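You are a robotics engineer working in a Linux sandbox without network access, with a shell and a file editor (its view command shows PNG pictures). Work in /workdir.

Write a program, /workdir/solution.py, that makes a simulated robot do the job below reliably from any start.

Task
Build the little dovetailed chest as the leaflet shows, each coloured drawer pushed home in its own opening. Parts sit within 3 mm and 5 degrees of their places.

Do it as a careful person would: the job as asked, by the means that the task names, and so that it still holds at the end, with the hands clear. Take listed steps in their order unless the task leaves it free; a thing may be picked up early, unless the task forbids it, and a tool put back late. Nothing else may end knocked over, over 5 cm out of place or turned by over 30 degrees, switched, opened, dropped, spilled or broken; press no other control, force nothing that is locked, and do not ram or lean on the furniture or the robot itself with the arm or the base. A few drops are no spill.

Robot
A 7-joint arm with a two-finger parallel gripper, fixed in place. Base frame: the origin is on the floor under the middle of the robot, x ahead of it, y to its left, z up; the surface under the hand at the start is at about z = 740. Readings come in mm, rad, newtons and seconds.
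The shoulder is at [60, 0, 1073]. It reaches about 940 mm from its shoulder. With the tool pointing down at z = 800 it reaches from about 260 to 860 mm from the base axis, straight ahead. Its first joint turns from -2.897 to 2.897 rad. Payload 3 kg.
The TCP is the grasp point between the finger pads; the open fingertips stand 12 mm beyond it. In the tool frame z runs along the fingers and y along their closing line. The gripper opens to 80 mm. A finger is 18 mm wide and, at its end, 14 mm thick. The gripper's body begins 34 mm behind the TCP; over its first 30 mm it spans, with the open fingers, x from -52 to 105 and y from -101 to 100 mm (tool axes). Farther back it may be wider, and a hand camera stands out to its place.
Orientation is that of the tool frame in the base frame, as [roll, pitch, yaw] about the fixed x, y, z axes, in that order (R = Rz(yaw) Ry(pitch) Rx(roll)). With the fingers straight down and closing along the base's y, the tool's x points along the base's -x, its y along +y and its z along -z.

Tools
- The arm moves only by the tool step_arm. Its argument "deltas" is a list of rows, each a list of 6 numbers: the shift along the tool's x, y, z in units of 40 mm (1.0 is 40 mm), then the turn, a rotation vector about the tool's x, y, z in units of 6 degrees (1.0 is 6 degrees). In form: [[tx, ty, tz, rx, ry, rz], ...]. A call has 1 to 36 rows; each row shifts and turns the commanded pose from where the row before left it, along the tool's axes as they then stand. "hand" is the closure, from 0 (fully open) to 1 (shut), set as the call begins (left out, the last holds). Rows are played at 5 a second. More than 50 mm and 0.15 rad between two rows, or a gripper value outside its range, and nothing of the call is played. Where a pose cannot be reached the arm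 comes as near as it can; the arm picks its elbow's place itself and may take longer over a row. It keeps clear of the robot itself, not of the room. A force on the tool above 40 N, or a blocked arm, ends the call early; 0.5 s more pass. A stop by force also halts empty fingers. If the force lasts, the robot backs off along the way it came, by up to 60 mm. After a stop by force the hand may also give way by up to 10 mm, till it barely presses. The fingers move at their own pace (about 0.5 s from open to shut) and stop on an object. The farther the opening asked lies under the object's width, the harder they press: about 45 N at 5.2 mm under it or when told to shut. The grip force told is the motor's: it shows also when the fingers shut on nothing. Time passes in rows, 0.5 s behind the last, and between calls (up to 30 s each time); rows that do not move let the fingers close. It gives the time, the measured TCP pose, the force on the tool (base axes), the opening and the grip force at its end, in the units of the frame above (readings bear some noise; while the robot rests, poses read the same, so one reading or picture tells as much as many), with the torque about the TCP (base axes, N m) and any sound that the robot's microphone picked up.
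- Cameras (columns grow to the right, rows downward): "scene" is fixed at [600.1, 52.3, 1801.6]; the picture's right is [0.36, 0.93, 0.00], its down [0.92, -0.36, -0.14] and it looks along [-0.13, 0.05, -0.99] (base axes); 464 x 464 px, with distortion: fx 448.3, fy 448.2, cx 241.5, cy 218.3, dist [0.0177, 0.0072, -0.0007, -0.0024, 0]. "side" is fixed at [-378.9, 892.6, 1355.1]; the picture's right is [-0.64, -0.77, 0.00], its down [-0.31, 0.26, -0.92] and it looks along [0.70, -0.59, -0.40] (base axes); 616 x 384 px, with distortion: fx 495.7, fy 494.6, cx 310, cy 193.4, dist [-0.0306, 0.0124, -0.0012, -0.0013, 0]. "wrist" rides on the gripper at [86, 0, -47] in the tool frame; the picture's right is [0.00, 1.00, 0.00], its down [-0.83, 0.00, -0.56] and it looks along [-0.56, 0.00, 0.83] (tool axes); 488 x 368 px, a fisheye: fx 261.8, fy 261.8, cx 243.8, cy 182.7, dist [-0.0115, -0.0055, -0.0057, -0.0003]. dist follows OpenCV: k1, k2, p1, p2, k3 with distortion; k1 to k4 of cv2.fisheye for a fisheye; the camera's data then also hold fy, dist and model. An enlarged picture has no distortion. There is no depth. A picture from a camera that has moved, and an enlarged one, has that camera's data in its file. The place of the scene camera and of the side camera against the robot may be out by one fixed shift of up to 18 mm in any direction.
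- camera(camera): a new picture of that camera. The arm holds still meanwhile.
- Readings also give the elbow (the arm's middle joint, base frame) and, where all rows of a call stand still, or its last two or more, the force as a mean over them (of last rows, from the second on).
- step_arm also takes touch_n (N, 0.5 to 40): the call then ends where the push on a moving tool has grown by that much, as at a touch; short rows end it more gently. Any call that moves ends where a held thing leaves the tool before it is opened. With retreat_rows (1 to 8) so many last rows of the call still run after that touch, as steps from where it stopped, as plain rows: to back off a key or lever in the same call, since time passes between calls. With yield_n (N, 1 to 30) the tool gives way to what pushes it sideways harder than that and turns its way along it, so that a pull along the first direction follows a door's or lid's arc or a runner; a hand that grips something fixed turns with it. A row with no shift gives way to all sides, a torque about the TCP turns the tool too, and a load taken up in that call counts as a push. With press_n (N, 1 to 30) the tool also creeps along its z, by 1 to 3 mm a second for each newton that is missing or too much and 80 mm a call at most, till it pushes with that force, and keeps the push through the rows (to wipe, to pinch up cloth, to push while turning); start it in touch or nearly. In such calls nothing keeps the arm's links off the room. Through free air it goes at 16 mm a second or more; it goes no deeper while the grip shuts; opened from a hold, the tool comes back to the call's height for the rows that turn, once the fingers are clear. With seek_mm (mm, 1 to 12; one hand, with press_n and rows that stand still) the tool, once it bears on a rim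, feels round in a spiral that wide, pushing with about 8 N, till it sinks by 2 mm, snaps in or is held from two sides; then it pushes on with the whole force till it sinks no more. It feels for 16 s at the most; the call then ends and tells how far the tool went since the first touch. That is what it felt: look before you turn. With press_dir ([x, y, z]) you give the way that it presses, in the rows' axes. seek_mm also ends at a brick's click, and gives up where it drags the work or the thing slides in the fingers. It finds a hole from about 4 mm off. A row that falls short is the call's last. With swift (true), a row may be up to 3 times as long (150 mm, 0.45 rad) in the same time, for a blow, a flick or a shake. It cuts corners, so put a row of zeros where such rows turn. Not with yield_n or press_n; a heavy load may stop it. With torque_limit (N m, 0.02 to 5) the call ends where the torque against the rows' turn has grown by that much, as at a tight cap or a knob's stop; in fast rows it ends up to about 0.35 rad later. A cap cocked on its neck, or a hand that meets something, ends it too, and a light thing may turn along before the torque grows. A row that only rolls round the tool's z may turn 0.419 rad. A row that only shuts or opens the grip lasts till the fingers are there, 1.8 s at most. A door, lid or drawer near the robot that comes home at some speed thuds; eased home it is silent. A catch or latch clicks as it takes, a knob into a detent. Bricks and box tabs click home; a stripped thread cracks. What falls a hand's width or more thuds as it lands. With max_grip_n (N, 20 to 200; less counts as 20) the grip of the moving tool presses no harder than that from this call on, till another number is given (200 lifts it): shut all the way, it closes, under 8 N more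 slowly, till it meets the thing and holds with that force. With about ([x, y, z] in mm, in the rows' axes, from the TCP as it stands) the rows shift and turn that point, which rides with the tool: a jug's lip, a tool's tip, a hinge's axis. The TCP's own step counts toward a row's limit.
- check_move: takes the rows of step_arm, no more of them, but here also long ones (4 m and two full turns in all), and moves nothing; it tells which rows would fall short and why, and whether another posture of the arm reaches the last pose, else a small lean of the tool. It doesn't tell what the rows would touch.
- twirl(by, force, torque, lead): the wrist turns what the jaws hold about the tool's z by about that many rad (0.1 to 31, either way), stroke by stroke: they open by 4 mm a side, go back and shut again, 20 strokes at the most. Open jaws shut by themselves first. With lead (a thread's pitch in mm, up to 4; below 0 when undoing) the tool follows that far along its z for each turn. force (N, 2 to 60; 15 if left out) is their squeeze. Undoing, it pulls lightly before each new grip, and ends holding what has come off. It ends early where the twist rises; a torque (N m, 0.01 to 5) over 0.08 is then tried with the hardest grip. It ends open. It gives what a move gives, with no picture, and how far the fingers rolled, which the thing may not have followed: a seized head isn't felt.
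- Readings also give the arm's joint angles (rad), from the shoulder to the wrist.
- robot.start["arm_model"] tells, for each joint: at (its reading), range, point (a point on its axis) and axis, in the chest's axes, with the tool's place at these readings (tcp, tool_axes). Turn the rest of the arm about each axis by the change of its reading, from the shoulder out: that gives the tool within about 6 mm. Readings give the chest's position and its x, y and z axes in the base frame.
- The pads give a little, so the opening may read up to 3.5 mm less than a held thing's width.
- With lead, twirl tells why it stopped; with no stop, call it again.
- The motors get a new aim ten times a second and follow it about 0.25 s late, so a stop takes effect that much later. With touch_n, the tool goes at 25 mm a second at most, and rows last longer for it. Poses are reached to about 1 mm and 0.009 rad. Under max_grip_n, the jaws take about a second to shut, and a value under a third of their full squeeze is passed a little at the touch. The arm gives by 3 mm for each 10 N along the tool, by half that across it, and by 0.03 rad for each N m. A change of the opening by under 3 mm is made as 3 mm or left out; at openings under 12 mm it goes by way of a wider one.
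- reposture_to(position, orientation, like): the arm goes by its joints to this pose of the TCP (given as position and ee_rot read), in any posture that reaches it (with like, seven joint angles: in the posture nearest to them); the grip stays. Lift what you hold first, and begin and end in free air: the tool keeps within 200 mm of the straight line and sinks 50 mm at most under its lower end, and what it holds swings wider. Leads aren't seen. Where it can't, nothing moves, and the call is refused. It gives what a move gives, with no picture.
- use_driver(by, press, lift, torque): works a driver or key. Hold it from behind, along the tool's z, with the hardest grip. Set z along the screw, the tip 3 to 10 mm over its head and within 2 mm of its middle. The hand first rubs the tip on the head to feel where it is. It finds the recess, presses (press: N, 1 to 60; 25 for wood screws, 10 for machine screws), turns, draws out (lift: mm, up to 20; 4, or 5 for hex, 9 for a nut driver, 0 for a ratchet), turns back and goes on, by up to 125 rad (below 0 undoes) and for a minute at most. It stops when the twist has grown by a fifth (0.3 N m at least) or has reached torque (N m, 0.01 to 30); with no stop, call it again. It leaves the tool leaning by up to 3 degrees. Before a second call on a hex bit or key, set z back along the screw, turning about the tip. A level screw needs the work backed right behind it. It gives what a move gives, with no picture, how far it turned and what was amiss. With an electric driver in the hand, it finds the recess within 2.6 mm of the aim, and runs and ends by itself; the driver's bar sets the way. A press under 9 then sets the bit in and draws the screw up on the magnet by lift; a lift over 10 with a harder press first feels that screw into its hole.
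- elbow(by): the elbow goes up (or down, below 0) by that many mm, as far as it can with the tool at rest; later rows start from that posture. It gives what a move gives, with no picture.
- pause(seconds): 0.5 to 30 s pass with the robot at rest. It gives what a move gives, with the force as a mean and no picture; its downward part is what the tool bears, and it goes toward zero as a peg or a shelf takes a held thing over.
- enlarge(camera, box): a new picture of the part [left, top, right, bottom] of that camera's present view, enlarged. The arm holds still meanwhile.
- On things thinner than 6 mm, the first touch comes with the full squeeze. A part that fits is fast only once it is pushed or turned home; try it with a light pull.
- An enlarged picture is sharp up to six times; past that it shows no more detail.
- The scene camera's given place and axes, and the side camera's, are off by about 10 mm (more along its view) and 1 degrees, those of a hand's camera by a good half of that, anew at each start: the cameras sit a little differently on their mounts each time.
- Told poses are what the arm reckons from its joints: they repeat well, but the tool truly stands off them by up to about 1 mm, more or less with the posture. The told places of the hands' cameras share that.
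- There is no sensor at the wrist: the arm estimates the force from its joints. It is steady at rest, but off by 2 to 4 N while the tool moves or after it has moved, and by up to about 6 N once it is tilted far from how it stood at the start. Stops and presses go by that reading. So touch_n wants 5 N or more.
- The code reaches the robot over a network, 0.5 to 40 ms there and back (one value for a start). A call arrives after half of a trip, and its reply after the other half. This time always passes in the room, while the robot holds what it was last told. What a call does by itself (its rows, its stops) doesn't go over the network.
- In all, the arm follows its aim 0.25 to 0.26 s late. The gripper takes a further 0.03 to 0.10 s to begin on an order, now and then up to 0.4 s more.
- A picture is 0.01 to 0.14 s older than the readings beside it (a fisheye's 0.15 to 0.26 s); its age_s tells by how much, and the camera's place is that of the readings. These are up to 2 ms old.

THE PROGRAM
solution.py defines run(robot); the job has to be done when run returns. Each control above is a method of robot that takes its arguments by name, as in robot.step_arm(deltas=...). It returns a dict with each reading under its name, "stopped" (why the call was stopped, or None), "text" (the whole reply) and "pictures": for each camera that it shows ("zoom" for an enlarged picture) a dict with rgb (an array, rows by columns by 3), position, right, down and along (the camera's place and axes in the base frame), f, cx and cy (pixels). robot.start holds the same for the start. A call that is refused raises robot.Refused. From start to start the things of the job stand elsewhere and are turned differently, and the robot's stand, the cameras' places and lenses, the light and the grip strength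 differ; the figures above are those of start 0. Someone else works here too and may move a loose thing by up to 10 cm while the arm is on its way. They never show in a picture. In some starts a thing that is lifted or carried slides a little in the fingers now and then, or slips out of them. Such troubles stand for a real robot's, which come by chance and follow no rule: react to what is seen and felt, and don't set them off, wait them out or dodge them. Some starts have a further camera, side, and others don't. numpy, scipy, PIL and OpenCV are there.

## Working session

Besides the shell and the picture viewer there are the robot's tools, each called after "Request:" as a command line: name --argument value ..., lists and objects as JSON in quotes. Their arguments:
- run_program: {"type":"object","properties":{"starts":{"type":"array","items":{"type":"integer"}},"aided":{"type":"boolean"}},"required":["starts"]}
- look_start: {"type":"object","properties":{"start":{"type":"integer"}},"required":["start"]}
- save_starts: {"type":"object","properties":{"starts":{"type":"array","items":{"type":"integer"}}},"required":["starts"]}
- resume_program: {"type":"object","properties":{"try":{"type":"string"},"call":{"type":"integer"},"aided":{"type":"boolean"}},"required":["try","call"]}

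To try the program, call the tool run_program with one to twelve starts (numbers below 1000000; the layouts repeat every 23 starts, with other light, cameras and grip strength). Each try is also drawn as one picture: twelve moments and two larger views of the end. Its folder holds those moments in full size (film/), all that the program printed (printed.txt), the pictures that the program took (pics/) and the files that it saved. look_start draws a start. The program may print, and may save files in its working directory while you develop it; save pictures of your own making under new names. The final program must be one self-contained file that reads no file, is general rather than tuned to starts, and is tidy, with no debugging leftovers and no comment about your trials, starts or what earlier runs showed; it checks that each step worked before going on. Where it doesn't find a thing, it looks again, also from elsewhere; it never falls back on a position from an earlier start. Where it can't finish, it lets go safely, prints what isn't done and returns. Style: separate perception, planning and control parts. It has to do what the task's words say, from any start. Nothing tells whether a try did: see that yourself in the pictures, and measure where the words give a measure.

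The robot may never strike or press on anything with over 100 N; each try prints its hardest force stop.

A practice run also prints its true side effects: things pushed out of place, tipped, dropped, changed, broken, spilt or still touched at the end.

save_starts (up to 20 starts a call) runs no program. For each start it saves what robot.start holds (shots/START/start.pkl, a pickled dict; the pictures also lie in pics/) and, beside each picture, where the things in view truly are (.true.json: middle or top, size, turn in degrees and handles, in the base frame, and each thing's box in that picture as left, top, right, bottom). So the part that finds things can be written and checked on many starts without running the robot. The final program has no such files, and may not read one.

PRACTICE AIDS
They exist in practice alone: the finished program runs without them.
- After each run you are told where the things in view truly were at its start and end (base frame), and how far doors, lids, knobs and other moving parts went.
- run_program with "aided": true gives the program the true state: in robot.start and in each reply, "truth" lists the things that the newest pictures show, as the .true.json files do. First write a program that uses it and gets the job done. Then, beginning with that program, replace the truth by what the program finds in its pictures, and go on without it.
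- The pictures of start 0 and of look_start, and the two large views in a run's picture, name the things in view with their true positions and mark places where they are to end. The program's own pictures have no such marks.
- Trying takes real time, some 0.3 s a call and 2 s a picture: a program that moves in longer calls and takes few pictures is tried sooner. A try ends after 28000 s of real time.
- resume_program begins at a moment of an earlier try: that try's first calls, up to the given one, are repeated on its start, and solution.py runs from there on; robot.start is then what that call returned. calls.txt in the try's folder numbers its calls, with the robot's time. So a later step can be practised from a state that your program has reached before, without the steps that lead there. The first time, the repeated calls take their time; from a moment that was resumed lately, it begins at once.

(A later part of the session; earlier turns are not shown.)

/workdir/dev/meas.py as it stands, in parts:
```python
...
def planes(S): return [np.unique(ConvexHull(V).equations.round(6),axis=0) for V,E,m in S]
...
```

View /workdir/v/a.png

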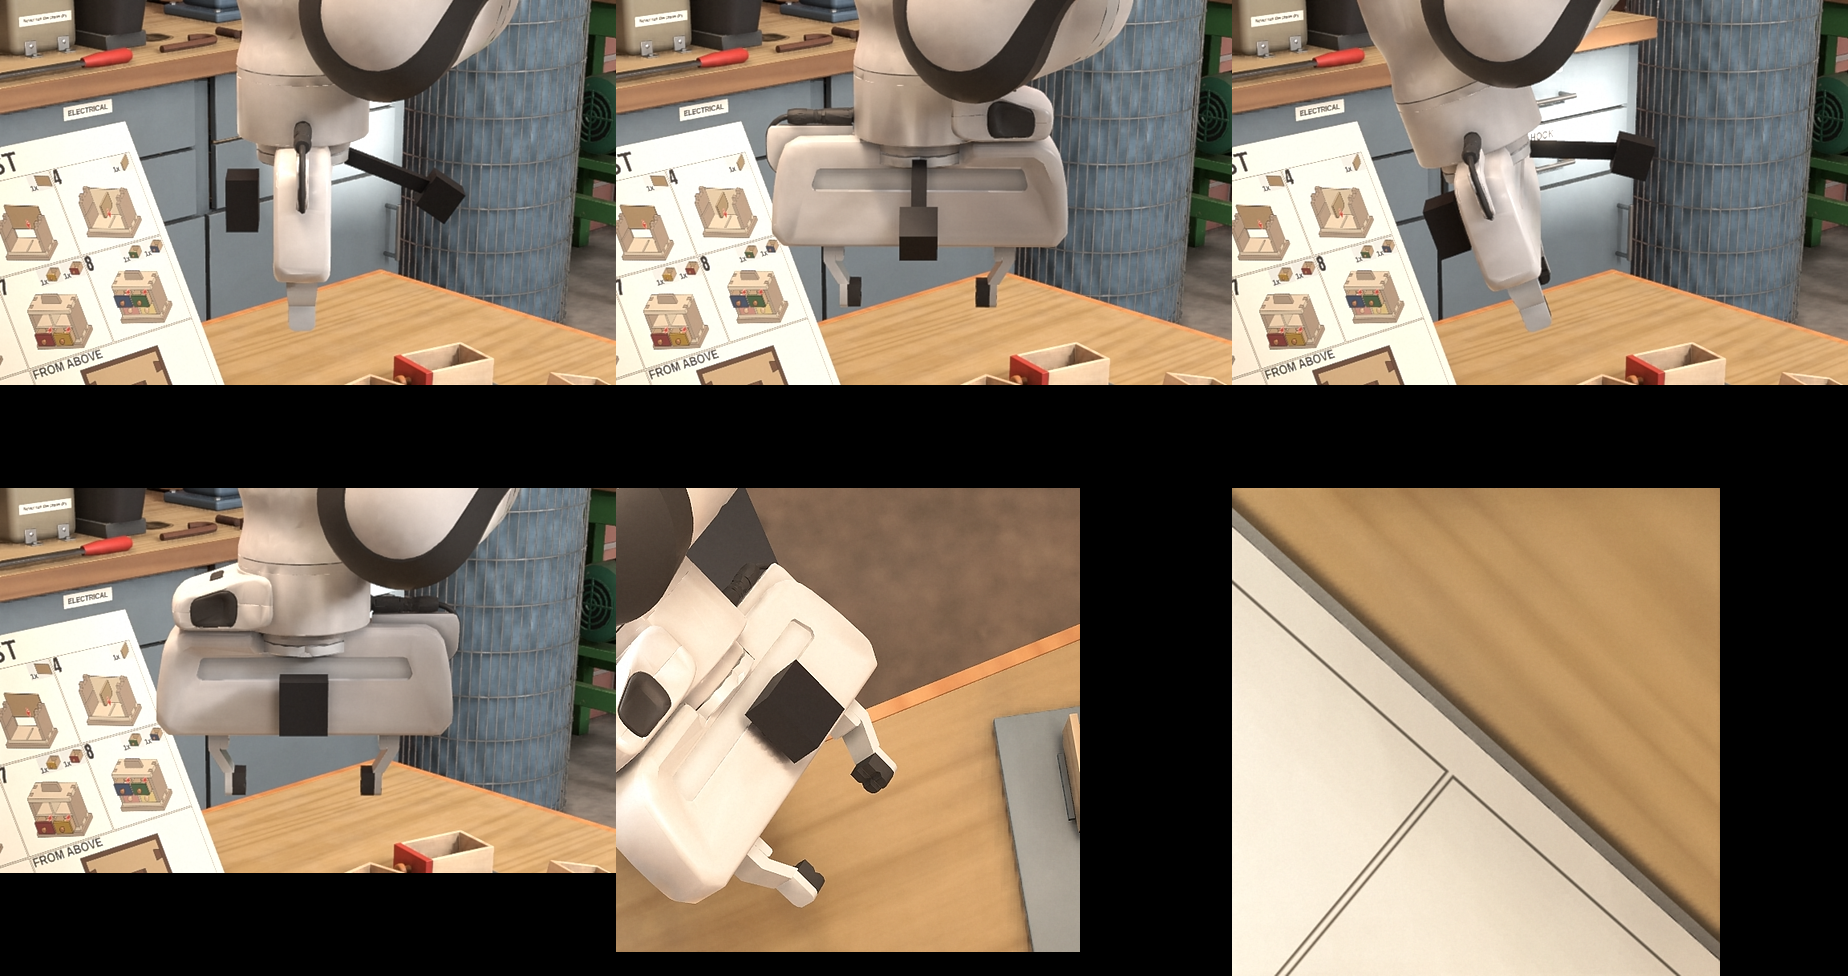

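```bash
mkdir -p /workdir/src; cd /workdir/src; df -h /workdir | tail -1
cat > a_geometry.py <<'E'
"""Build the dovetailed chest and push its four drawers home.

The file runs from the bottom up: geometry and part models, perception, planning, control,
and last the job itself. Lengths are in mm; poses are 4 x 4 matrices.
"""
import itertools
from dataclasses import dataclass, field

import cv2
import numpy as np
from scipy.spatial import ConvexHull
from scipy.spatial.transform import Rotation


# ======================================================================================
# Geometry
# ======================================================================================

UP = np.array([0.0, 0.0, 1.0])


def frame(position=(0, 0, 0), rotvec=(0, 0, 0)):
    pose = np.eye(4)
    pose[:3, :3] = cv2.Rodrigues(np.array(rotvec, float))[0]
    pose[:3, 3] = position
    return pose


def shift(x=0.0, y=0.0, z=0.0):
    pose = np.eye(4)
    pose[:3, 3] = x, y, z
    return pose


def rx(degrees):
    return frame(rotvec=(np.radians(degrees), 0, 0))


def ry(degrees):
    return frame(rotvec=(0, np.radians(degrees), 0))


def rz(degrees):
    return frame(rotvec=(0, 0, np.radians(degrees)))


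def inv(pose):
    result = np.eye(4)
    result[:3, :3] = pose[:3, :3].T
    result[:3, 3] = -pose[:3, :3].T @ pose[:3, 3]
    return result


def moved(pose, points):
    return np.asarray(points, float) @ pose[:3, :3].T + pose[:3, 3]


def about(point, motion):
    """The same motion, turning about `point` in place of the origin."""
    return frame(point) @ motion @ frame(-np.asarray(point, float))


def twist(pose):
    """Shift and rotation vector of a pose as six numbers."""
    return np.r_[pose[:3, 3], Rotation.from_matrix(pose[:3, :3]).as_rotvec()]


def untwist(six):
    return frame(six[:3], six[3:])


def blend(first, second, part):
    return first @ untwist(part * twist(inv(first) @ second))


def gap_between(first, second):
    """Distance (mm) and angle (degrees) between two poses."""
    six = twist(inv(first) @ second)
    return np.linalg.norm(six[:3]), np.degrees(np.linalg.norm(six[3:]))


def unit(vectors):
    return vectors / np.maximum(np.linalg.norm(vectors, axis=-1, keepdims=True), 1e-9)


def heading(vector):
    return np.degrees(np.arctan2(vector[1], vector[0]))


def wrapped(degrees):
    return (degrees + 180.0) % 360.0 - 180.0


def tilt_of(pose):
    return np.degrees(np.arccos(np.clip(abs(pose[2, 2]), 0, 1)))


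def levelled(pose):
    """The pose turned, about its origin, till its most upright axis stands plumb."""
    axis = pose[:3, np.argmax(abs(pose[2, :3]))]
    axis = axis * np.sign(axis[2])
    turn = np.cross(axis, UP)
    return about(pose[:3, 3], frame(rotvec=unit(turn) * np.arcsin(np.linalg.norm(turn)))) @ pose
E
cat > b_models.py <<'E'


# ======================================================================================
# Models of the parts and of the hand
# ======================================================================================

AIR, LIGHT, DARK, PAINT, ROUND = range(5)


class Solid:
    """A convex prism: an outline in x, y between two heights."""

    def __init__(self, outline, low, high, material=LIGHT, pose=np.eye(4)):
        n = len(outline)
        self.corners = moved(pose, [(x, y, z) for z in (low, high) for x, y in outline])
        ring = [(i, (i + 1) % n) for i in range(n)]
        self.edges = ring + [(i + n, j + n) for i, j in ring] + [(i, i + n) for i in range(n)]
        self.planes = np.unique(ConvexHull(self.corners).equations.round(5) + 0.0, axis=0)
        self.material = material


def block(x0, x1, y0, y1, z0, z1, material=LIGHT):
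    return Solid([(x0, y0), (x1, y0), (x1, y1), (x0, y1)], z0, z1, material)


def disc(radius, corners=8):
    angles = (np.arange(corners) + 0.5) * 2 * np.pi / corners
    return radius * np.c_[np.cos(angles), np.sin(angles)]


class Volume:
    """A union of convex solids."""

    def __init__(self, solids):
        self.solids = solids
        most = max(len(s.planes) for s in solids)
        self.planes = np.array([np.resize(s.planes, (most, 4)) for s in solids], np.float32)
        self.corners = np.vstack([s.corners for s in solids])
        self.radius = np.linalg.norm(self.corners, axis=1).max()

    def _heights(self, points):
        flat = self.planes.reshape(-1, 4)
        heights = flat[:, :3] @ np.asarray(points, np.float32).T + flat[:, 3:]
        return heights.reshape(*self.planes.shape[:2], -1)

    def distance(self, points):
        """Distance of points from the volume: never too large, and below 0 inside it."""
        return self._heights(points).max(1).min(0)

    def material_at(self, points):
        inside = self._heights(points).max(1) <= 0
        return (inside * np.array([s.material for s in self.solids])[:, None]).max(0)

    def hides(self, points, eye, shrink=0.2):
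        """Which points lie behind the volume, seen from `eye`."""
        start = self._heights(points) + shrink
        slope = self._heights([eye]) + shrink - start
        crossing = -start / np.where(abs(slope) < 1e-6, 1e-6, slope)
        entering = slope <= -1e-6
        enter = np.where(entering, crossing, 0).max(1)
        leave = np.where(entering, 1, crossing).min(1)
        return (np.maximum(enter, 0) < np.minimum(leave, 1)).any(0)


class Shape(Volume):
    """A part's volume, with points along its edges and over its faces."""

    EDGE_STEP = 1.5

    def __init__(self, solids, bevel, symmetries=()):
        super().__init__(solids)
        self.bevel = bevel
        self.symmetries = [np.eye(4), *symmetries]
        self._sample_edges()
        self._sample_faces()
        self.hull = np.vstack([self.corners, self.edge_points[::2], self.face_points])

    def _sample_edges(self):
        points, directions = [], []
        for solid in self.solids:
            for i, j in solid.edges if solid.material != ROUND else ():
                start, span = solid.corners[i], solid.corners[j] - solid.corners[i]
                length = np.linalg.norm(span)
                count = int((length - 1.0) / self.EDGE_STEP)
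                for k in range(count):
                    along = length / 2 + (k - (count - 1) / 2) * self.EDGE_STEP
                    points.append(start + span * along / length)
                    directions.append(span / length)
        points, directions = np.array(points), np.array(directions)
        # A ring round each point tells a true edge from a seam between two solids.
        across = unit(np.cross(directions, [0.31, 0.53, 0.79]))
        angles = np.arange(72)[:, None] * np.pi / 36 + 0.013
        ring = (across[:, None] * np.cos(angles)
                + np.cross(directions, across)[:, None] * np.sin(angles))
        stuff = self.material_at((points[:, None] + 0.15 * ring).reshape(-1, 3)).reshape(-1, 72)
        air = (stuff == AIR).sum(1)
        mixed = sum((stuff == m).any(1).astype(int) for m in (LIGHT, DARK, PAINT)) > 1
        keep = (air > 3) & ((abs(air - 36) > 5) | mixed)
        kept = np.flatnonzero(keep)
        kept = kept[np.sort(np.unique(points[kept].round(1), axis=0, return_index=True)[1])]
        self.edge_points, self.edge_directions = points[kept], directions[kept]
        self.edge_outward = unit((ring * (stuff == AIR)[..., None]).sum(1))[kept]
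        self.edge_convex = air[kept] > 41
        self.edge_weight = np.where(self.edge_convex, 1.0, np.where(mixed[kept], 0.6, 0.25))

    def _sample_faces(self):
        low, high = self.corners.min(0), self.corners.max(0)
        axes = [np.arange(-int(h / 5), int(h / 5) + 1) * 5.0 + c
                for c, h in zip((low + high) / 2, (high - low) / 2)]
        grid = np.stack(np.meshgrid(*axes), -1).reshape(-1, 3)
        found = []
        for solid in self.solids:
            for plane in solid.planes:
                height = grid @ plane[:3] + plane[3]
                points = (grid - np.outer(height, plane[:3]))[(height >= -5) & (height < 0)]
                margins = np.sort(points @ solid.planes[:, :3].T + solid.planes[:, 3], axis=1)
                points = points[margins[:, -2] < -0.9]
                if len(points):
                    points = points[self.distance(points + 0.3 * plane[:3]) > 0.1]
                    found += [(*p, *plane[:3], solid.material) for p in points]
        found = np.array(found)
        self.face_points, self.face_normals = found[:, :3], found[:, 3:6]
        self.face_material = found[:, 6].astype(int)


def _tails(low, high):
    """The dovetails at both ends of the base and of the top."""
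    solids = []
    for s in (-1, 1):
        root, end = s * 59.6, s * 72.0
        solids.append(Solid([(root, -12.6), (end, -15), (end, 15), (root, 12.6)], low, high))
        for t in (-1, 1):
            outline = [(root, t * 31.4), (end, t * 29), (end, t * 46), (root, t * 46)]
            solids.append(Solid(outline, low, high))
    return solids


def _base():
    solids = [block(-80, 80, -54, 54, -13, 1, DARK),
              block(-59.6, -3.4, -46, 46, 1, 13), block(3.4, 59.6, -46, 46, 1, 13),
              block(-3.4, 3.4, -46, -40.5, 1, 13), block(-3.4, 3.4, 30.3, 46, 1, 13),
              block(-3.4, 3.4, -40.5, 30.3, 1, 8), *_tails(1, 13)]
    return Shape(solids, {LIGHT: 0.0, DARK: 1.5})


def _side():
    """Its grooved inner face is at -x, the groove for the back panel at +y."""
    solids = [block(-6, 6, -46, 35.8, -40, -3.4, DARK), block(-6, 6, -46, 35.8, 3.4, 40, DARK),
              block(-1, 6, -46, 35.8, -3.4, 3.4, DARK), block(-1, 6, 35.8, 42.6, -40, 40, DARK),
              block(-6, 6, 42.6, 46, -40, 40, DARK)]
    for y, s in itertools.product((-22, 22), (-1, 1)):
        outline = [(-6, y - 9), (6, y - 6.6), (6, y + 6.6), (-6, y + 9)]
        solids.append(Solid(outline, s * 40, s * 51.7, DARK))
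    return Shape(solids, {DARK: 0.4})


def _back():
    return Shape([block(-64.6, 64.6, -3, 3, -39.8, 39.8)], {LIGHT: 0.6},
                 [rx(180), ry(180), rz(180)])


def _divider():
    solids = [block(-3, 3, -40.9, 40.9, -16, 20.6), block(-3, 3, -35, 35, -20.6, -16)]
    return Shape(solids, {LIGHT: 0.6}, [rz(180)])


def _shelf():
    solids = [block(-64.6, 64.6, -40.9, 40.9, -21.3, -15.3), block(-3, 3, -40.9, 40.9, -15.3, 21.3)]
    return Shape(solids, {LIGHT: 0.6}, [rz(180)])


def _top():
    solids = [block(-59.6, 59.6, -46, 46, -17.5, -5.5), *_tails(-17.5, -5.5),
              block(-28, 28, -7, 7, -5.5, 17.5, DARK)]
    return Shape(solids, {LIGHT: 0.0, DARK: 3.0}, [rz(180)])


def _drawer():
    """Its painted front and knob are at -y."""
    solids = [block(-28, 28, -34, -26, -18, 18, PAINT),
              block(-28, -24, -26, 48, -18, 18), block(24, 28, -26, 48, -18, 18),
              block(-24, 24, 44, 48, -18, 18), block(-24, 24, -26, 44, -18, -14),
              Solid(disc(4.3), 34, 41, ROUND, rx(90)), Solid(disc(8.0), 41, 48, ROUND, rx(90))]
    return Shape(solids, {LIGHT: 0.7, PAINT: 0.7})


def hand_volume(gap):
    """The hand in the tool frame, with its fingers `gap` apart."""
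    solids = [block(-21, 21, -102, 102, -115, -34), Solid(disc(50), -230, -103),
              block(-53, -28, -16, 16, -100, -56), block(74, 111, -15, 15, -92, -52),
              block(21, 80, -7, 7, -112, -78)]
    return Volume(solids + finger_solids(gap))


def finger_solids(gap, pad=0.0):
    solids = []
    for s in (-1, 1):
        inner = gap / 2
        tip = [(12, inner - pad), (12, inner + 14), (-9, inner + 15), (-9, inner - pad)]
        shank = [(-9, inner + 6), (-9, inner + 15), (-34, inner + 27), (-34, inner + 1)]
        for outline, half in ((tip, 9.3), (shank, 10.7)):
            solids.append(Solid([(z, s * y) for z, y in outline], -half, half, LIGHT, ry(-90)))
    return solids


BASE, SIDE, BACK, DIVIDER = _base(), _side(), _back(), _divider()
SHELF, TOP, DRAWER = _shelf(), _top(), _drawer()

# Each part's shape and its place in the finished chest, in the frame of the base:
# x to the right and y to the back as seen from the front, z up.
PARTS = {
    "base": (BASE, np.eye(4)),
    "right side": (SIDE, shift(66, 0, 53)),
    "left side": (SIDE, shift(-66, 0, 53) @ ry(180)),
    "back": (BACK, shift(0, 39.2, 52.8)),
    "divider": (DIVIDER, shift(0, -5.1, 29)),
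    "shelf": (SHELF, shift(0, -5.1, 71.1)),
    "top": (TOP, shift(0, 0, 110.5)),
    "red": (DRAWER, shift(-31.5, -12, 31)),
    "yellow": (DRAWER, shift(31.5, -12, 31)),
    "blue": (DRAWER, shift(-31.5, -12, 73.8)),
    "green": (DRAWER, shift(31.5, -12, 73.8)),
}
DRAWERS = ("red", "yellow", "blue", "green")
BOARD_THICKNESS = 11.0
E
cat > e_kinematics.py <<'E'


# ======================================================================================
# Planning: the arm's reach
# ======================================================================================

def tool_down(yaw=0.0, lean=0.0):
    """Tool orientation with the camera looking along `yaw`, the fingers leaning that way."""
    return rz(yaw) @ ry(-lean) @ ry(180)


class Kinematics:
    """The arm's joints, from the model that the robot gives at the start."""

    def __init__(self, start):
        model, origin = start["arm_model"], np.array(start["chest position"], float)
        self.home = np.array(model["at"], float)
        self.low, self.high = np.array(model["range"], float).T
        self.points = np.array(model["point"], float) + origin
        self.axes = unit(np.array(model["axis"], float))
        self.home_tool = frame(np.array(model["tcp"], float) + origin)
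        self.home_tool[:3, :3] = Rotation.from_matrix(np.array(model["tool_axes"]).T).as_matrix()
        self.shoulder = self.points[0]

    def chain(self, joints):
        """Tool pose, and each joint's place and axis."""
        pose, points, axes = np.eye(4), [], []
        for point, axis, angle in zip(self.points, self.axes, joints - self.home):
            points.append(pose[:3, :3] @ point + pose[:3, 3])
            axes.append(pose[:3, :3] @ axis)
            turn = frame(rotvec=axis * angle)
            turn[:3, 3] = point - turn[:3, :3] @ point
            pose = pose @ turn
        return pose @ self.home_tool, np.array(points), np.array(axes)

    def bearing(self, position):
        return heading(position[:2] - self.shoulder[:2])

    def follow(self, joints, goal, steps=40):
        """Joints near the given ones that put the tool at `goal`, or None."""
        joints = np.array(joints, float)
        for _ in range(steps):
            tool, points, axes = self.chain(joints)
            turn = cv2.Rodrigues(goal[:3, :3] @ tool[:3, :3].T)[0].ravel()
            error = np.r_[(goal[:3, 3] - tool[:3, 3]) / 300, turn]
            size = np.linalg.norm(error)
            if size < 1.5e-3:
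                return joints
            jacobian = np.c_[np.cross(axes, tool[:3, 3] - points) / 300, axes].T
            damped = jacobian @ jacobian.T + 2e-4 * np.eye(6)
            joints = joints + jacobian.T @ np.linalg.solve(damped, error * min(1, 0.3 / size))
        return None

    def posture(self, goal):
        """Joints for `goal` with the elbow up, or None where they come near their limits."""
        bearing = self.bearing(goal[:3, 3])
        seed = np.array([np.radians(bearing), 0.2, 0.0, 2.3, 0.0, 0.64, 0.0])
        along = goal[:3, 2]
        lean = np.cross(along, -UP)
        upright = frame(rotvec=unit(lean) * np.arccos(np.clip(-along[2], -1, 1))) @ goal
        yaw = wrapped(heading(-upright[:3, 0]) - bearing - 45) + 45
        seed[6] = -np.radians(yaw)
        joints = self.follow(seed, goal)
        return joints if joints is not None and self.margin(joints) > 0 else None

    def margin(self, joints):
        """How far (rad) the joints are from the limits that are kept."""
        spare = np.array([0.15, 0.15, 0.15, 0.45, 0.15, 0.1, 0.12])
        return min((joints - self.low - spare).min(), (self.high - 0.08 - joints).min())
E
cat > t_kin.py <<'E'
import pickle,time
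t=time.time()
exec(open('a_geometry.py').read()+open('b_models.py').read()+open('e_kinematics.py').read())
print(time.time()-t,[(len(s.edge_points),len(s.face_points)) for s in(BASE,SIDE,BACK,DIVIDER,SHELF,TOP,DRAWER)])
K=Kinematics(pickle.load(open('../shots/0/start.pkl','rb')))
print(K.chain(np.array([0.145, 0.328, -0.028, 2.281, 0.016, 0.534, -0.073]))[0].round(3))
print(K.chain(np.array([0.222, 0.223, -0.019, 2.215, 0.014, 0.703, 1.943]))[0].round(3))
np.set_printoptions(precision=2,suppress=True)
for r in(350,450,600,700):
  for yaw in(0,-30,-60):
    for flip in(0,180):
      g=shift(60+r,0,795)@tool_down(yaw,35)@rz(flip);print(r,yaw,flip,K.posture(g))
for r in(780,800,820,850,870):
  print(r,[(l,K.posture(shift(60+r,0,835)@tool_down(0,l)) is not None) for l in(0,5,10,15,20,25,30)])
t=time.time();[K.posture(g) for i in range(50)];print((time.time()-t)/50)
E
python3 t_kin.py
```

```text
/dev/vda        252G  1.5G   80G   2% /
0.6166164875030518 [(1818, 1842), (1108, 868), (560, 830), (334, 252), (864, 1054), (1112, 1298), (960, 1038)]
[[-9.84000e-01 -1.77000e-01 -1.00000e-03  5.90182e+02]
 [-1.77000e-01  9.84000e-01 -1.00000e-03  6.16170e+01]
 [ 1.00000e-03 -1.00000e-03 -1.00000e+00  8.49537e+02]
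 [ 0.00000e+00  0.00000e+00  0.00000e+00  1.00000e+00]]
[[ 1.79000e-01  9.84000e-01 -0.00000e+00  5.98470e+02]
 [ 9.84000e-01 -1.79000e-01  5.00000e-03  1.11538e+02]
 [ 5.00000e-03 -1.00000e-03 -1.00000e+00  9.16512e+02]
 [ 0.00000e+00  0.00000e+00  0.00000e+00  1.00000e+00]]
350 0 0 None
350 0 180 None
350 -30 0 None
350 -30 180 None
350 -60 0 None
350 -60 180 [ 0.55  0.2  -0.45  2.75 -1.66  0.47 -0.36]
450 0 0 None
450 0 180 None
450 -30 0 None
450 -30 180 None
450 -60 0 None
450 -60 180 [ 0.68  0.4  -0.61  2.5  -1.39  0.34 -0.62]
600 0 0 [-0.    0.65  0.    2.31  0.   -0.42 -0.  ]
600 0 180 [-0.    0.65  0.    2.31  0.   -0.42 -3.14]
600 -30 0 [ 0.77  0.81 -0.82  2.23 -0.66 -0.23  1.47]
600 -30 180 [ 0.77  0.81 -0.82  2.23 -0.66 -0.23 -1.67]
600 -60 0 None
600 -60 180 [ 0.52  0.64 -0.48  2.09 -0.91  0.36 -1.1 ]
700 0 0 [-0.    0.79  0.    1.95  0.   -0.21 -0.  ]
700 0 180 [-0.    0.79  0.    1.95  0.   -0.21 -3.14]
700 -30 0 [ 0.47  0.86 -0.53  1.88 -0.48 -0.01  1.2 ]
700 -30 180 [ 0.47  0.86 -0.53  1.88 -0.48 -0.01 -1.94]
700 -60 0 [ 0.39  0.83 -0.37  1.72 -0.67  0.48  1.78]
700 -60 180 [ 0.39  0.83 -0.37  1.72 -0.67  0.48 -1.36]
780 [(0, True), (5, True), (10, True), (15, True), (20, True), (25, True), (30, True)]
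800 [(0, True), (5, True), (10, True), (15, True), (20, True), (25, True), (30, True)]
820 [(0, False), (5, True), (10, True), (15, True), (20, True), (25, True), (30, True)]
850 [(0, False), (5, False), (10, False), (15, True), (20, True), (25, True), (30, True)]
870 [(0, False), (5, False), (10, False), (15, False), (20, False), (25, True), (30, True)]
0.0011098480224609375
```

```bash
cd /workdir && ls && cat src/a_geometry.py
```

```text
dev
mont.py
pics
runs
shots
solution.py
src
start0
tr.py
v
xlib.py
"""Build the dovetailed chest and push its four drawers home.

The file runs from the bottom up: geometry and part models, perception, planning, control,
and last the job itself. Lengths are in mm; poses are 4 x 4 matrices.
"""
import itertools
from dataclasses import dataclass, field

import cv2
import numpy as np
from scipy.spatial import ConvexHull
from scipy.spatial.transform import Rotation


# ======================================================================================
# Geometry
# ======================================================================================

UP = np.array([0.0, 0.0, 1.0])


def frame(position=(0, 0, 0), rotvec=(0, 0, 0)):
    pose = np.eye(4)
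    pose[:3, :3] = cv2.Rodrigues(np.array(rotvec, float))[0]
    pose[:3, 3] = position
    return pose


def shift(x=0.0, y=0.0, z=0.0):
    pose = np.eye(4)
    pose[:3, 3] = x, y, z
    return pose


def rx(degrees):
    return frame(rotvec=(np.radians(degrees), 0, 0))


def ry(degrees):
    return frame(rotvec=(0, np.radians(degrees), 0))


def rz(degrees):
    return frame(rotvec=(0, 0, np.radians(degrees)))


def inv(pose):
    result = np.eye(4)
    result[:3, :3] = pose[:3, :3].T
    result[:3, 3] = -pose[:3, :3].T @ pose[:3, 3]
    return result


def moved(pose, points):
    return np.asarray(points, float) @ pose[:3, :3].T + pose[:3, 3]


def about(point, motion):
    """The same motion, turning about `point` in place of the origin."""
    return frame(point) @ motion @ frame(-np.asarray(point, float))


def twist(pose):
    """Shift and rotation vector of a pose as six numbers."""
    return np.r_[pose[:3, 3], Rotation.from_matrix(pose[:3, :3]).as_rotvec()]


def untwist(six):
    return frame(six[:3], six[3:])


def blend(first, second, part):
    return first @ untwist(part * twist(inv(first) @ second))


def gap_between(first, second):
    """Distance (mm) and angle (degrees) between two poses."""
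    six = twist(inv(first) @ second)
    return np.linalg.norm(six[:3]), np.degrees(np.linalg.norm(six[3:]))


def unit(vectors):
    return vectors / np.maximum(np.linalg.norm(vectors, axis=-1, keepdims=True), 1e-9)


def heading(vector):
    return np.degrees(np.arctan2(vector[1], vector[0]))


def wrapped(degrees):
    return (degrees + 180.0) % 360.0 - 180.0


def tilt_of(pose):
    return np.degrees(np.arccos(np.clip(abs(pose[2, 2]), 0, 1)))


def levelled(pose):
    """The pose turned, about its origin, till its most upright axis stands plumb."""
    axis = pose[:3, np.argmax(abs(pose[2, :3]))]
    axis = axis * np.sign(axis[2])
    turn = np.cross(axis, UP)
    return about(pose[:3, 3], frame(rotvec=unit(turn) * np.arcsin(np.linalg.norm(turn)))) @ pose
```

```bash
cd /workdir && cat src/b_models.py && cat src/e_kinematics.py
```

```text
# ======================================================================================
# Models of the parts and of the hand
# ======================================================================================

AIR, LIGHT, DARK, PAINT, ROUND = range(5)


class Solid:
    """A convex prism: an outline in x, y between two heights."""

    def __init__(self, outline, low, high, material=LIGHT, pose=np.eye(4)):
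        n = len(outline)
        self.corners = moved(pose, [(x, y, z) for z in (low, high) for x, y in outline])
        ring = [(i, (i + 1) % n) for i in range(n)]
        self.edges = ring + [(i + n, j + n) for i, j in ring] + [(i, i + n) for i in range(n)]
        self.planes = np.unique(ConvexHull(self.corners).equations.round(5) + 0.0, axis=0)
        self.material = material


def block(x0, x1, y0, y1, z0, z1, material=LIGHT):
    return Solid([(x0, y0), (x1, y0), (x1, y1), (x0, y1)], z0, z1, material)


def disc(radius, corners=8):
    angles = (np.arange(corners) + 0.5) * 2 * np.pi / corners
    return radius * np.c_[np.cos(angles), np.sin(angles)]


class Volume:
    """A union of convex solids."""

    def __init__(self, solids):
        self.solids = solids
        most = max(len(s.planes) for s in solids)
        self.planes = np.array([np.resize(s.planes, (most, 4)) for s in solids], np.float32)
        self.corners = np.vstack([s.corners for s in solids])
        self.radius = np.linalg.norm(self.corners, axis=1).max()

    def _heights(self, points):
        flat = self.planes.reshape(-1, 4)
        heights = flat[:, :3] @ np.asarray(points, np.float32).T + flat[:, 3:]
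        return heights.reshape(*self.planes.shape[:2], -1)

    def distance(self, points):
        """Distance of points from the volume: never too large, and below 0 inside it."""
        return self._heights(points).max(1).min(0)

    def material_at(self, points):
        inside = self._heights(points).max(1) <= 0
        return (inside * np.array([s.material for s in self.solids])[:, None]).max(0)

    def hides(self, points, eye, shrink=0.2):
        """Which points lie behind the volume, seen from `eye`."""
        start = self._heights(points) + shrink
        slope = self._heights([eye]) + shrink - start
        crossing = -start / np.where(abs(slope) < 1e-6, 1e-6, slope)
        entering = slope <= -1e-6
        enter = np.where(entering, crossing, 0).max(1)
        leave = np.where(entering, 1, crossing).min(1)
        return (np.maximum(enter, 0) < np.minimum(leave, 1)).any(0)


class Shape(Volume):
    """A part's volume, with points along its edges and over its faces."""

    EDGE_STEP = 1.5

    def __init__(self, solids, bevel, symmetries=()):
        super().__init__(solids)
        self.bevel = bevel
        self.symmetries = [np.eye(4), *symmetries]
        self._sample_edges()
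        self._sample_faces()
        self.hull = np.vstack([self.corners, self.edge_points[::2], self.face_points])

    def _sample_edges(self):
        points, directions = [], []
        for solid in self.solids:
            for i, j in solid.edges if solid.material != ROUND else ():
                start, span = solid.corners[i], solid.corners[j] - solid.corners[i]
                length = np.linalg.norm(span)
                count = int((length - 1.0) / self.EDGE_STEP)
                for k in range(count):
                    along = length / 2 + (k - (count - 1) / 2) * self.EDGE_STEP
                    points.append(start + span * along / length)
                    directions.append(span / length)
        points, directions = np.array(points), np.array(directions)
        # A ring round each point tells a true edge from a seam between two solids.
        across = unit(np.cross(directions, [0.31, 0.53, 0.79]))
        angles = np.arange(72)[:, None] * np.pi / 36 + 0.013
        ring = (across[:, None] * np.cos(angles)
                + np.cross(directions, across)[:, None] * np.sin(angles))
        stuff = self.material_at((points[:, None] + 0.15 * ring).reshape(-1, 3)).reshape(-1, 72)
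        air = (stuff == AIR).sum(1)
        mixed = sum((stuff == m).any(1).astype(int) for m in (LIGHT, DARK, PAINT)) > 1
        keep = (air > 3) & ((abs(air - 36) > 5) | mixed)
        kept = np.flatnonzero(keep)
        kept = kept[np.sort(np.unique(points[kept].round(1), axis=0, return_index=True)[1])]
        self.edge_points, self.edge_directions = points[kept], directions[kept]
        self.edge_outward = unit((ring * (stuff == AIR)[..., None]).sum(1))[kept]
        self.edge_convex = air[kept] > 41
        self.edge_weight = np.where(self.edge_convex, 1.0, np.where(mixed[kept], 0.6, 0.25))

    def _sample_faces(self):
        low, high = self.corners.min(0), self.corners.max(0)
        axes = [np.arange(-int(h / 5), int(h / 5) + 1) * 5.0 + c
                for c, h in zip((low + high) / 2, (high - low) / 2)]
        grid = np.stack(np.meshgrid(*axes), -1).reshape(-1, 3)
        found = []
        for solid in self.solids:
            for plane in solid.planes:
                height = grid @ plane[:3] + plane[3]
                points = (grid - np.outer(height, plane[:3]))[(height >= -5) & (height < 0)]
                margins = np.sort(points @ solid.planes[:, :3].T + solid.planes[:, 3], axis=1)
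                points = points[margins[:, -2] < -0.9]
                if len(points):
                    points = points[self.distance(points + 0.3 * plane[:3]) > 0.1]
                    found += [(*p, *plane[:3], solid.material) for p in points]
        found = np.array(found)
        self.face_points, self.face_normals = found[:, :3], found[:, 3:6]
        self.face_material = found[:, 6].astype(int)


def _tails(low, high):
    """The dovetails at both ends of the base and of the top."""
    solids = []
    for s in (-1, 1):
        root, end = s * 59.6, s * 72.0
        solids.append(Solid([(root, -12.6), (end, -15), (end, 15), (root, 12.6)], low, high))
        for t in (-1, 1):
            outline = [(root, t * 31.4), (end, t * 29), (end, t * 46), (root, t * 46)]
            solids.append(Solid(outline, low, high))
    return solids


def _base():
    solids = [block(-80, 80, -54, 54, -13, 1, DARK),
              block(-59.6, -3.4, -46, 46, 1, 13), block(3.4, 59.6, -46, 46, 1, 13),
              block(-3.4, 3.4, -46, -40.5, 1, 13), block(-3.4, 3.4, 30.3, 46, 1, 13),
              block(-3.4, 3.4, -40.5, 30.3, 1, 8), *_tails(1, 13)]
    return Shape(solids, {LIGHT: 0.0, DARK: 1.5})


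def _side():
    """Its grooved inner face is at -x, the groove for the back panel at +y."""
    solids = [block(-6, 6, -46, 35.8, -40, -3.4, DARK), block(-6, 6, -46, 35.8, 3.4, 40, DARK),
              block(-1, 6, -46, 35.8, -3.4, 3.4, DARK), block(-1, 6, 35.8, 42.6, -40, 40, DARK),
              block(-6, 6, 42.6, 46, -40, 40, DARK)]
    for y, s in itertools.product((-22, 22), (-1, 1)):
        outline = [(-6, y - 9), (6, y - 6.6), (6, y + 6.6), (-6, y + 9)]
        solids.append(Solid(outline, s * 40, s * 51.7, DARK))
    return Shape(solids, {DARK: 0.4})


def _back():
    return Shape([block(-64.6, 64.6, -3, 3, -39.8, 39.8)], {LIGHT: 0.6},
                 [rx(180), ry(180), rz(180)])


def _divider():
    solids = [block(-3, 3, -40.9, 40.9, -16, 20.6), block(-3, 3, -35, 35, -20.6, -16)]
    return Shape(solids, {LIGHT: 0.6}, [rz(180)])


def _shelf():
    solids = [block(-64.6, 64.6, -40.9, 40.9, -21.3, -15.3), block(-3, 3, -40.9, 40.9, -15.3, 21.3)]
    return Shape(solids, {LIGHT: 0.6}, [rz(180)])


def _top():
    solids = [block(-59.6, 59.6, -46, 46, -17.5, -5.5), *_tails(-17.5, -5.5),
              block(-28, 28, -7, 7, -5.5, 17.5, DARK)]
    return Shape(solids, {LIGHT: 0.0, DARK: 3.0}, [rz(180)])


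def _drawer():
    """Its painted front and knob are at -y."""
    solids = [block(-28, 28, -34, -26, -18, 18, PAINT),
              block(-28, -24, -26, 48, -18, 18), block(24, 28, -26, 48, -18, 18),
              block(-24, 24, 44, 48, -18, 18), block(-24, 24, -26, 44, -18, -14),
              Solid(disc(4.3), 34, 41, ROUND, rx(90)), Solid(disc(8.0), 41, 48, ROUND, rx(90))]
    return Shape(solids, {LIGHT: 0.7, PAINT: 0.7})


def hand_volume(gap):
    """The hand in the tool frame, with its fingers `gap` apart."""
    solids = [block(-21, 21, -102, 102, -115, -34), Solid(disc(50), -230, -103),
              block(-53, -28, -16, 16, -100, -56), block(74, 111, -15, 15, -92, -52),
              block(21, 80, -7, 7, -112, -78)]
    return Volume(solids + finger_solids(gap))


def finger_solids(gap, pad=0.0):
    solids = []
    for s in (-1, 1):
        inner = gap / 2
        tip = [(12, inner - pad), (12, inner + 14), (-9, inner + 15), (-9, inner - pad)]
        shank = [(-9, inner + 6), (-9, inner + 15), (-34, inner + 27), (-34, inner + 1)]
        for outline, half in ((tip, 9.3), (shank, 10.7)):
            solids.append(Solid([(z, s * y) for z, y in outline], -half, half, LIGHT, ry(-90)))
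    return solids


BASE, SIDE, BACK, DIVIDER = _base(), _side(), _back(), _divider()
SHELF, TOP, DRAWER = _shelf(), _top(), _drawer()

# Each part's shape and its place in the finished chest, in the frame of the base:
# x to the right and y to the back as seen from the front, z up.
PARTS = {
    "base": (BASE, np.eye(4)),
    "right side": (SIDE, shift(66, 0, 53)),
    "left side": (SIDE, shift(-66, 0, 53) @ ry(180)),
    "back": (BACK, shift(0, 39.2, 52.8)),
    "divider": (DIVIDER, shift(0, -5.1, 29)),
    "shelf": (SHELF, shift(0, -5.1, 71.1)),
    "top": (TOP, shift(0, 0, 110.5)),
    "red": (DRAWER, shift(-31.5, -12, 31)),
    "yellow": (DRAWER, shift(31.5, -12, 31)),
    "blue": (DRAWER, shift(-31.5, -12, 73.8)),
    "green": (DRAWER, shift(31.5, -12, 73.8)),
}
DRAWERS = ("red", "yellow", "blue", "green")
BOARD_THICKNESS = 11.0


# ======================================================================================
# Planning: the arm's reach
# ======================================================================================

def tool_down(yaw=0.0, lean=0.0):
    """Tool orientation with the camera looking along `yaw`, the fingers leaning that way."""
    return rz(yaw) @ ry(-lean) @ ry(180)


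class Kinematics:
    """The arm's joints, from the model that the robot gives at the start."""

    def __init__(self, start):
        model, origin = start["arm_model"], np.array(start["chest position"], float)
        self.home = np.array(model["at"], float)
        self.low, self.high = np.array(model["range"], float).T
        self.points = np.array(model["point"], float) + origin
        self.axes = unit(np.array(model["axis"], float))
        self.home_tool = frame(np.array(model["tcp"], float) + origin)
        self.home_tool[:3, :3] = Rotation.from_matrix(np.array(model["tool_axes"]).T).as_matrix()
        self.shoulder = self.points[0]

    def chain(self, joints):
        """Tool pose, and each joint's place and axis."""
        pose, points, axes = np.eye(4), [], []
        for point, axis, angle in zip(self.points, self.axes, joints - self.home):
            points.append(pose[:3, :3] @ point + pose[:3, 3])
            axes.append(pose[:3, :3] @ axis)
            turn = frame(rotvec=axis * angle)
            turn[:3, 3] = point - turn[:3, :3] @ point
            pose = pose @ turn
        return pose @ self.home_tool, np.array(points), np.array(axes)

    def bearing(self, position):
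        return heading(position[:2] - self.shoulder[:2])

    def follow(self, joints, goal, steps=40):
        """Joints near the given ones that put the tool at `goal`, or None."""
        joints = np.array(joints, float)
        for _ in range(steps):
            tool, points, axes = self.chain(joints)
            turn = cv2.Rodrigues(goal[:3, :3] @ tool[:3, :3].T)[0].ravel()
            error = np.r_[(goal[:3, 3] - tool[:3, 3]) / 300, turn]
            size = np.linalg.norm(error)
            if size < 1.5e-3:
                return joints
            jacobian = np.c_[np.cross(axes, tool[:3, 3] - points) / 300, axes].T
            damped = jacobian @ jacobian.T + 2e-4 * np.eye(6)
            joints = joints + jacobian.T @ np.linalg.solve(damped, error * min(1, 0.3 / size))
        return None

    def posture(self, goal):
        """Joints for `goal` with the elbow up, or None where they come near their limits."""
        bearing = self.bearing(goal[:3, 3])
        seed = np.array([np.radians(bearing), 0.2, 0.0, 2.3, 0.0, 0.64, 0.0])
        along = goal[:3, 2]
        lean = np.cross(along, -UP)
        upright = frame(rotvec=unit(lean) * np.arccos(np.clip(-along[2], -1, 1))) @ goal
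        yaw = wrapped(heading(-upright[:3, 0]) - bearing - 45) + 45
        seed[6] = -np.radians(yaw)
        joints = self.follow(seed, goal)
        return joints if joints is not None and self.margin(joints) > 0 else None

    def margin(self, joints):
        """How far (rad) the joints are from the limits that are kept."""
        spare = np.array([0.15, 0.15, 0.15, 0.45, 0.15, 0.1, 0.12])
        return min((joints - self.low - spare).min(), (self.high - 0.08 - joints).min())
```

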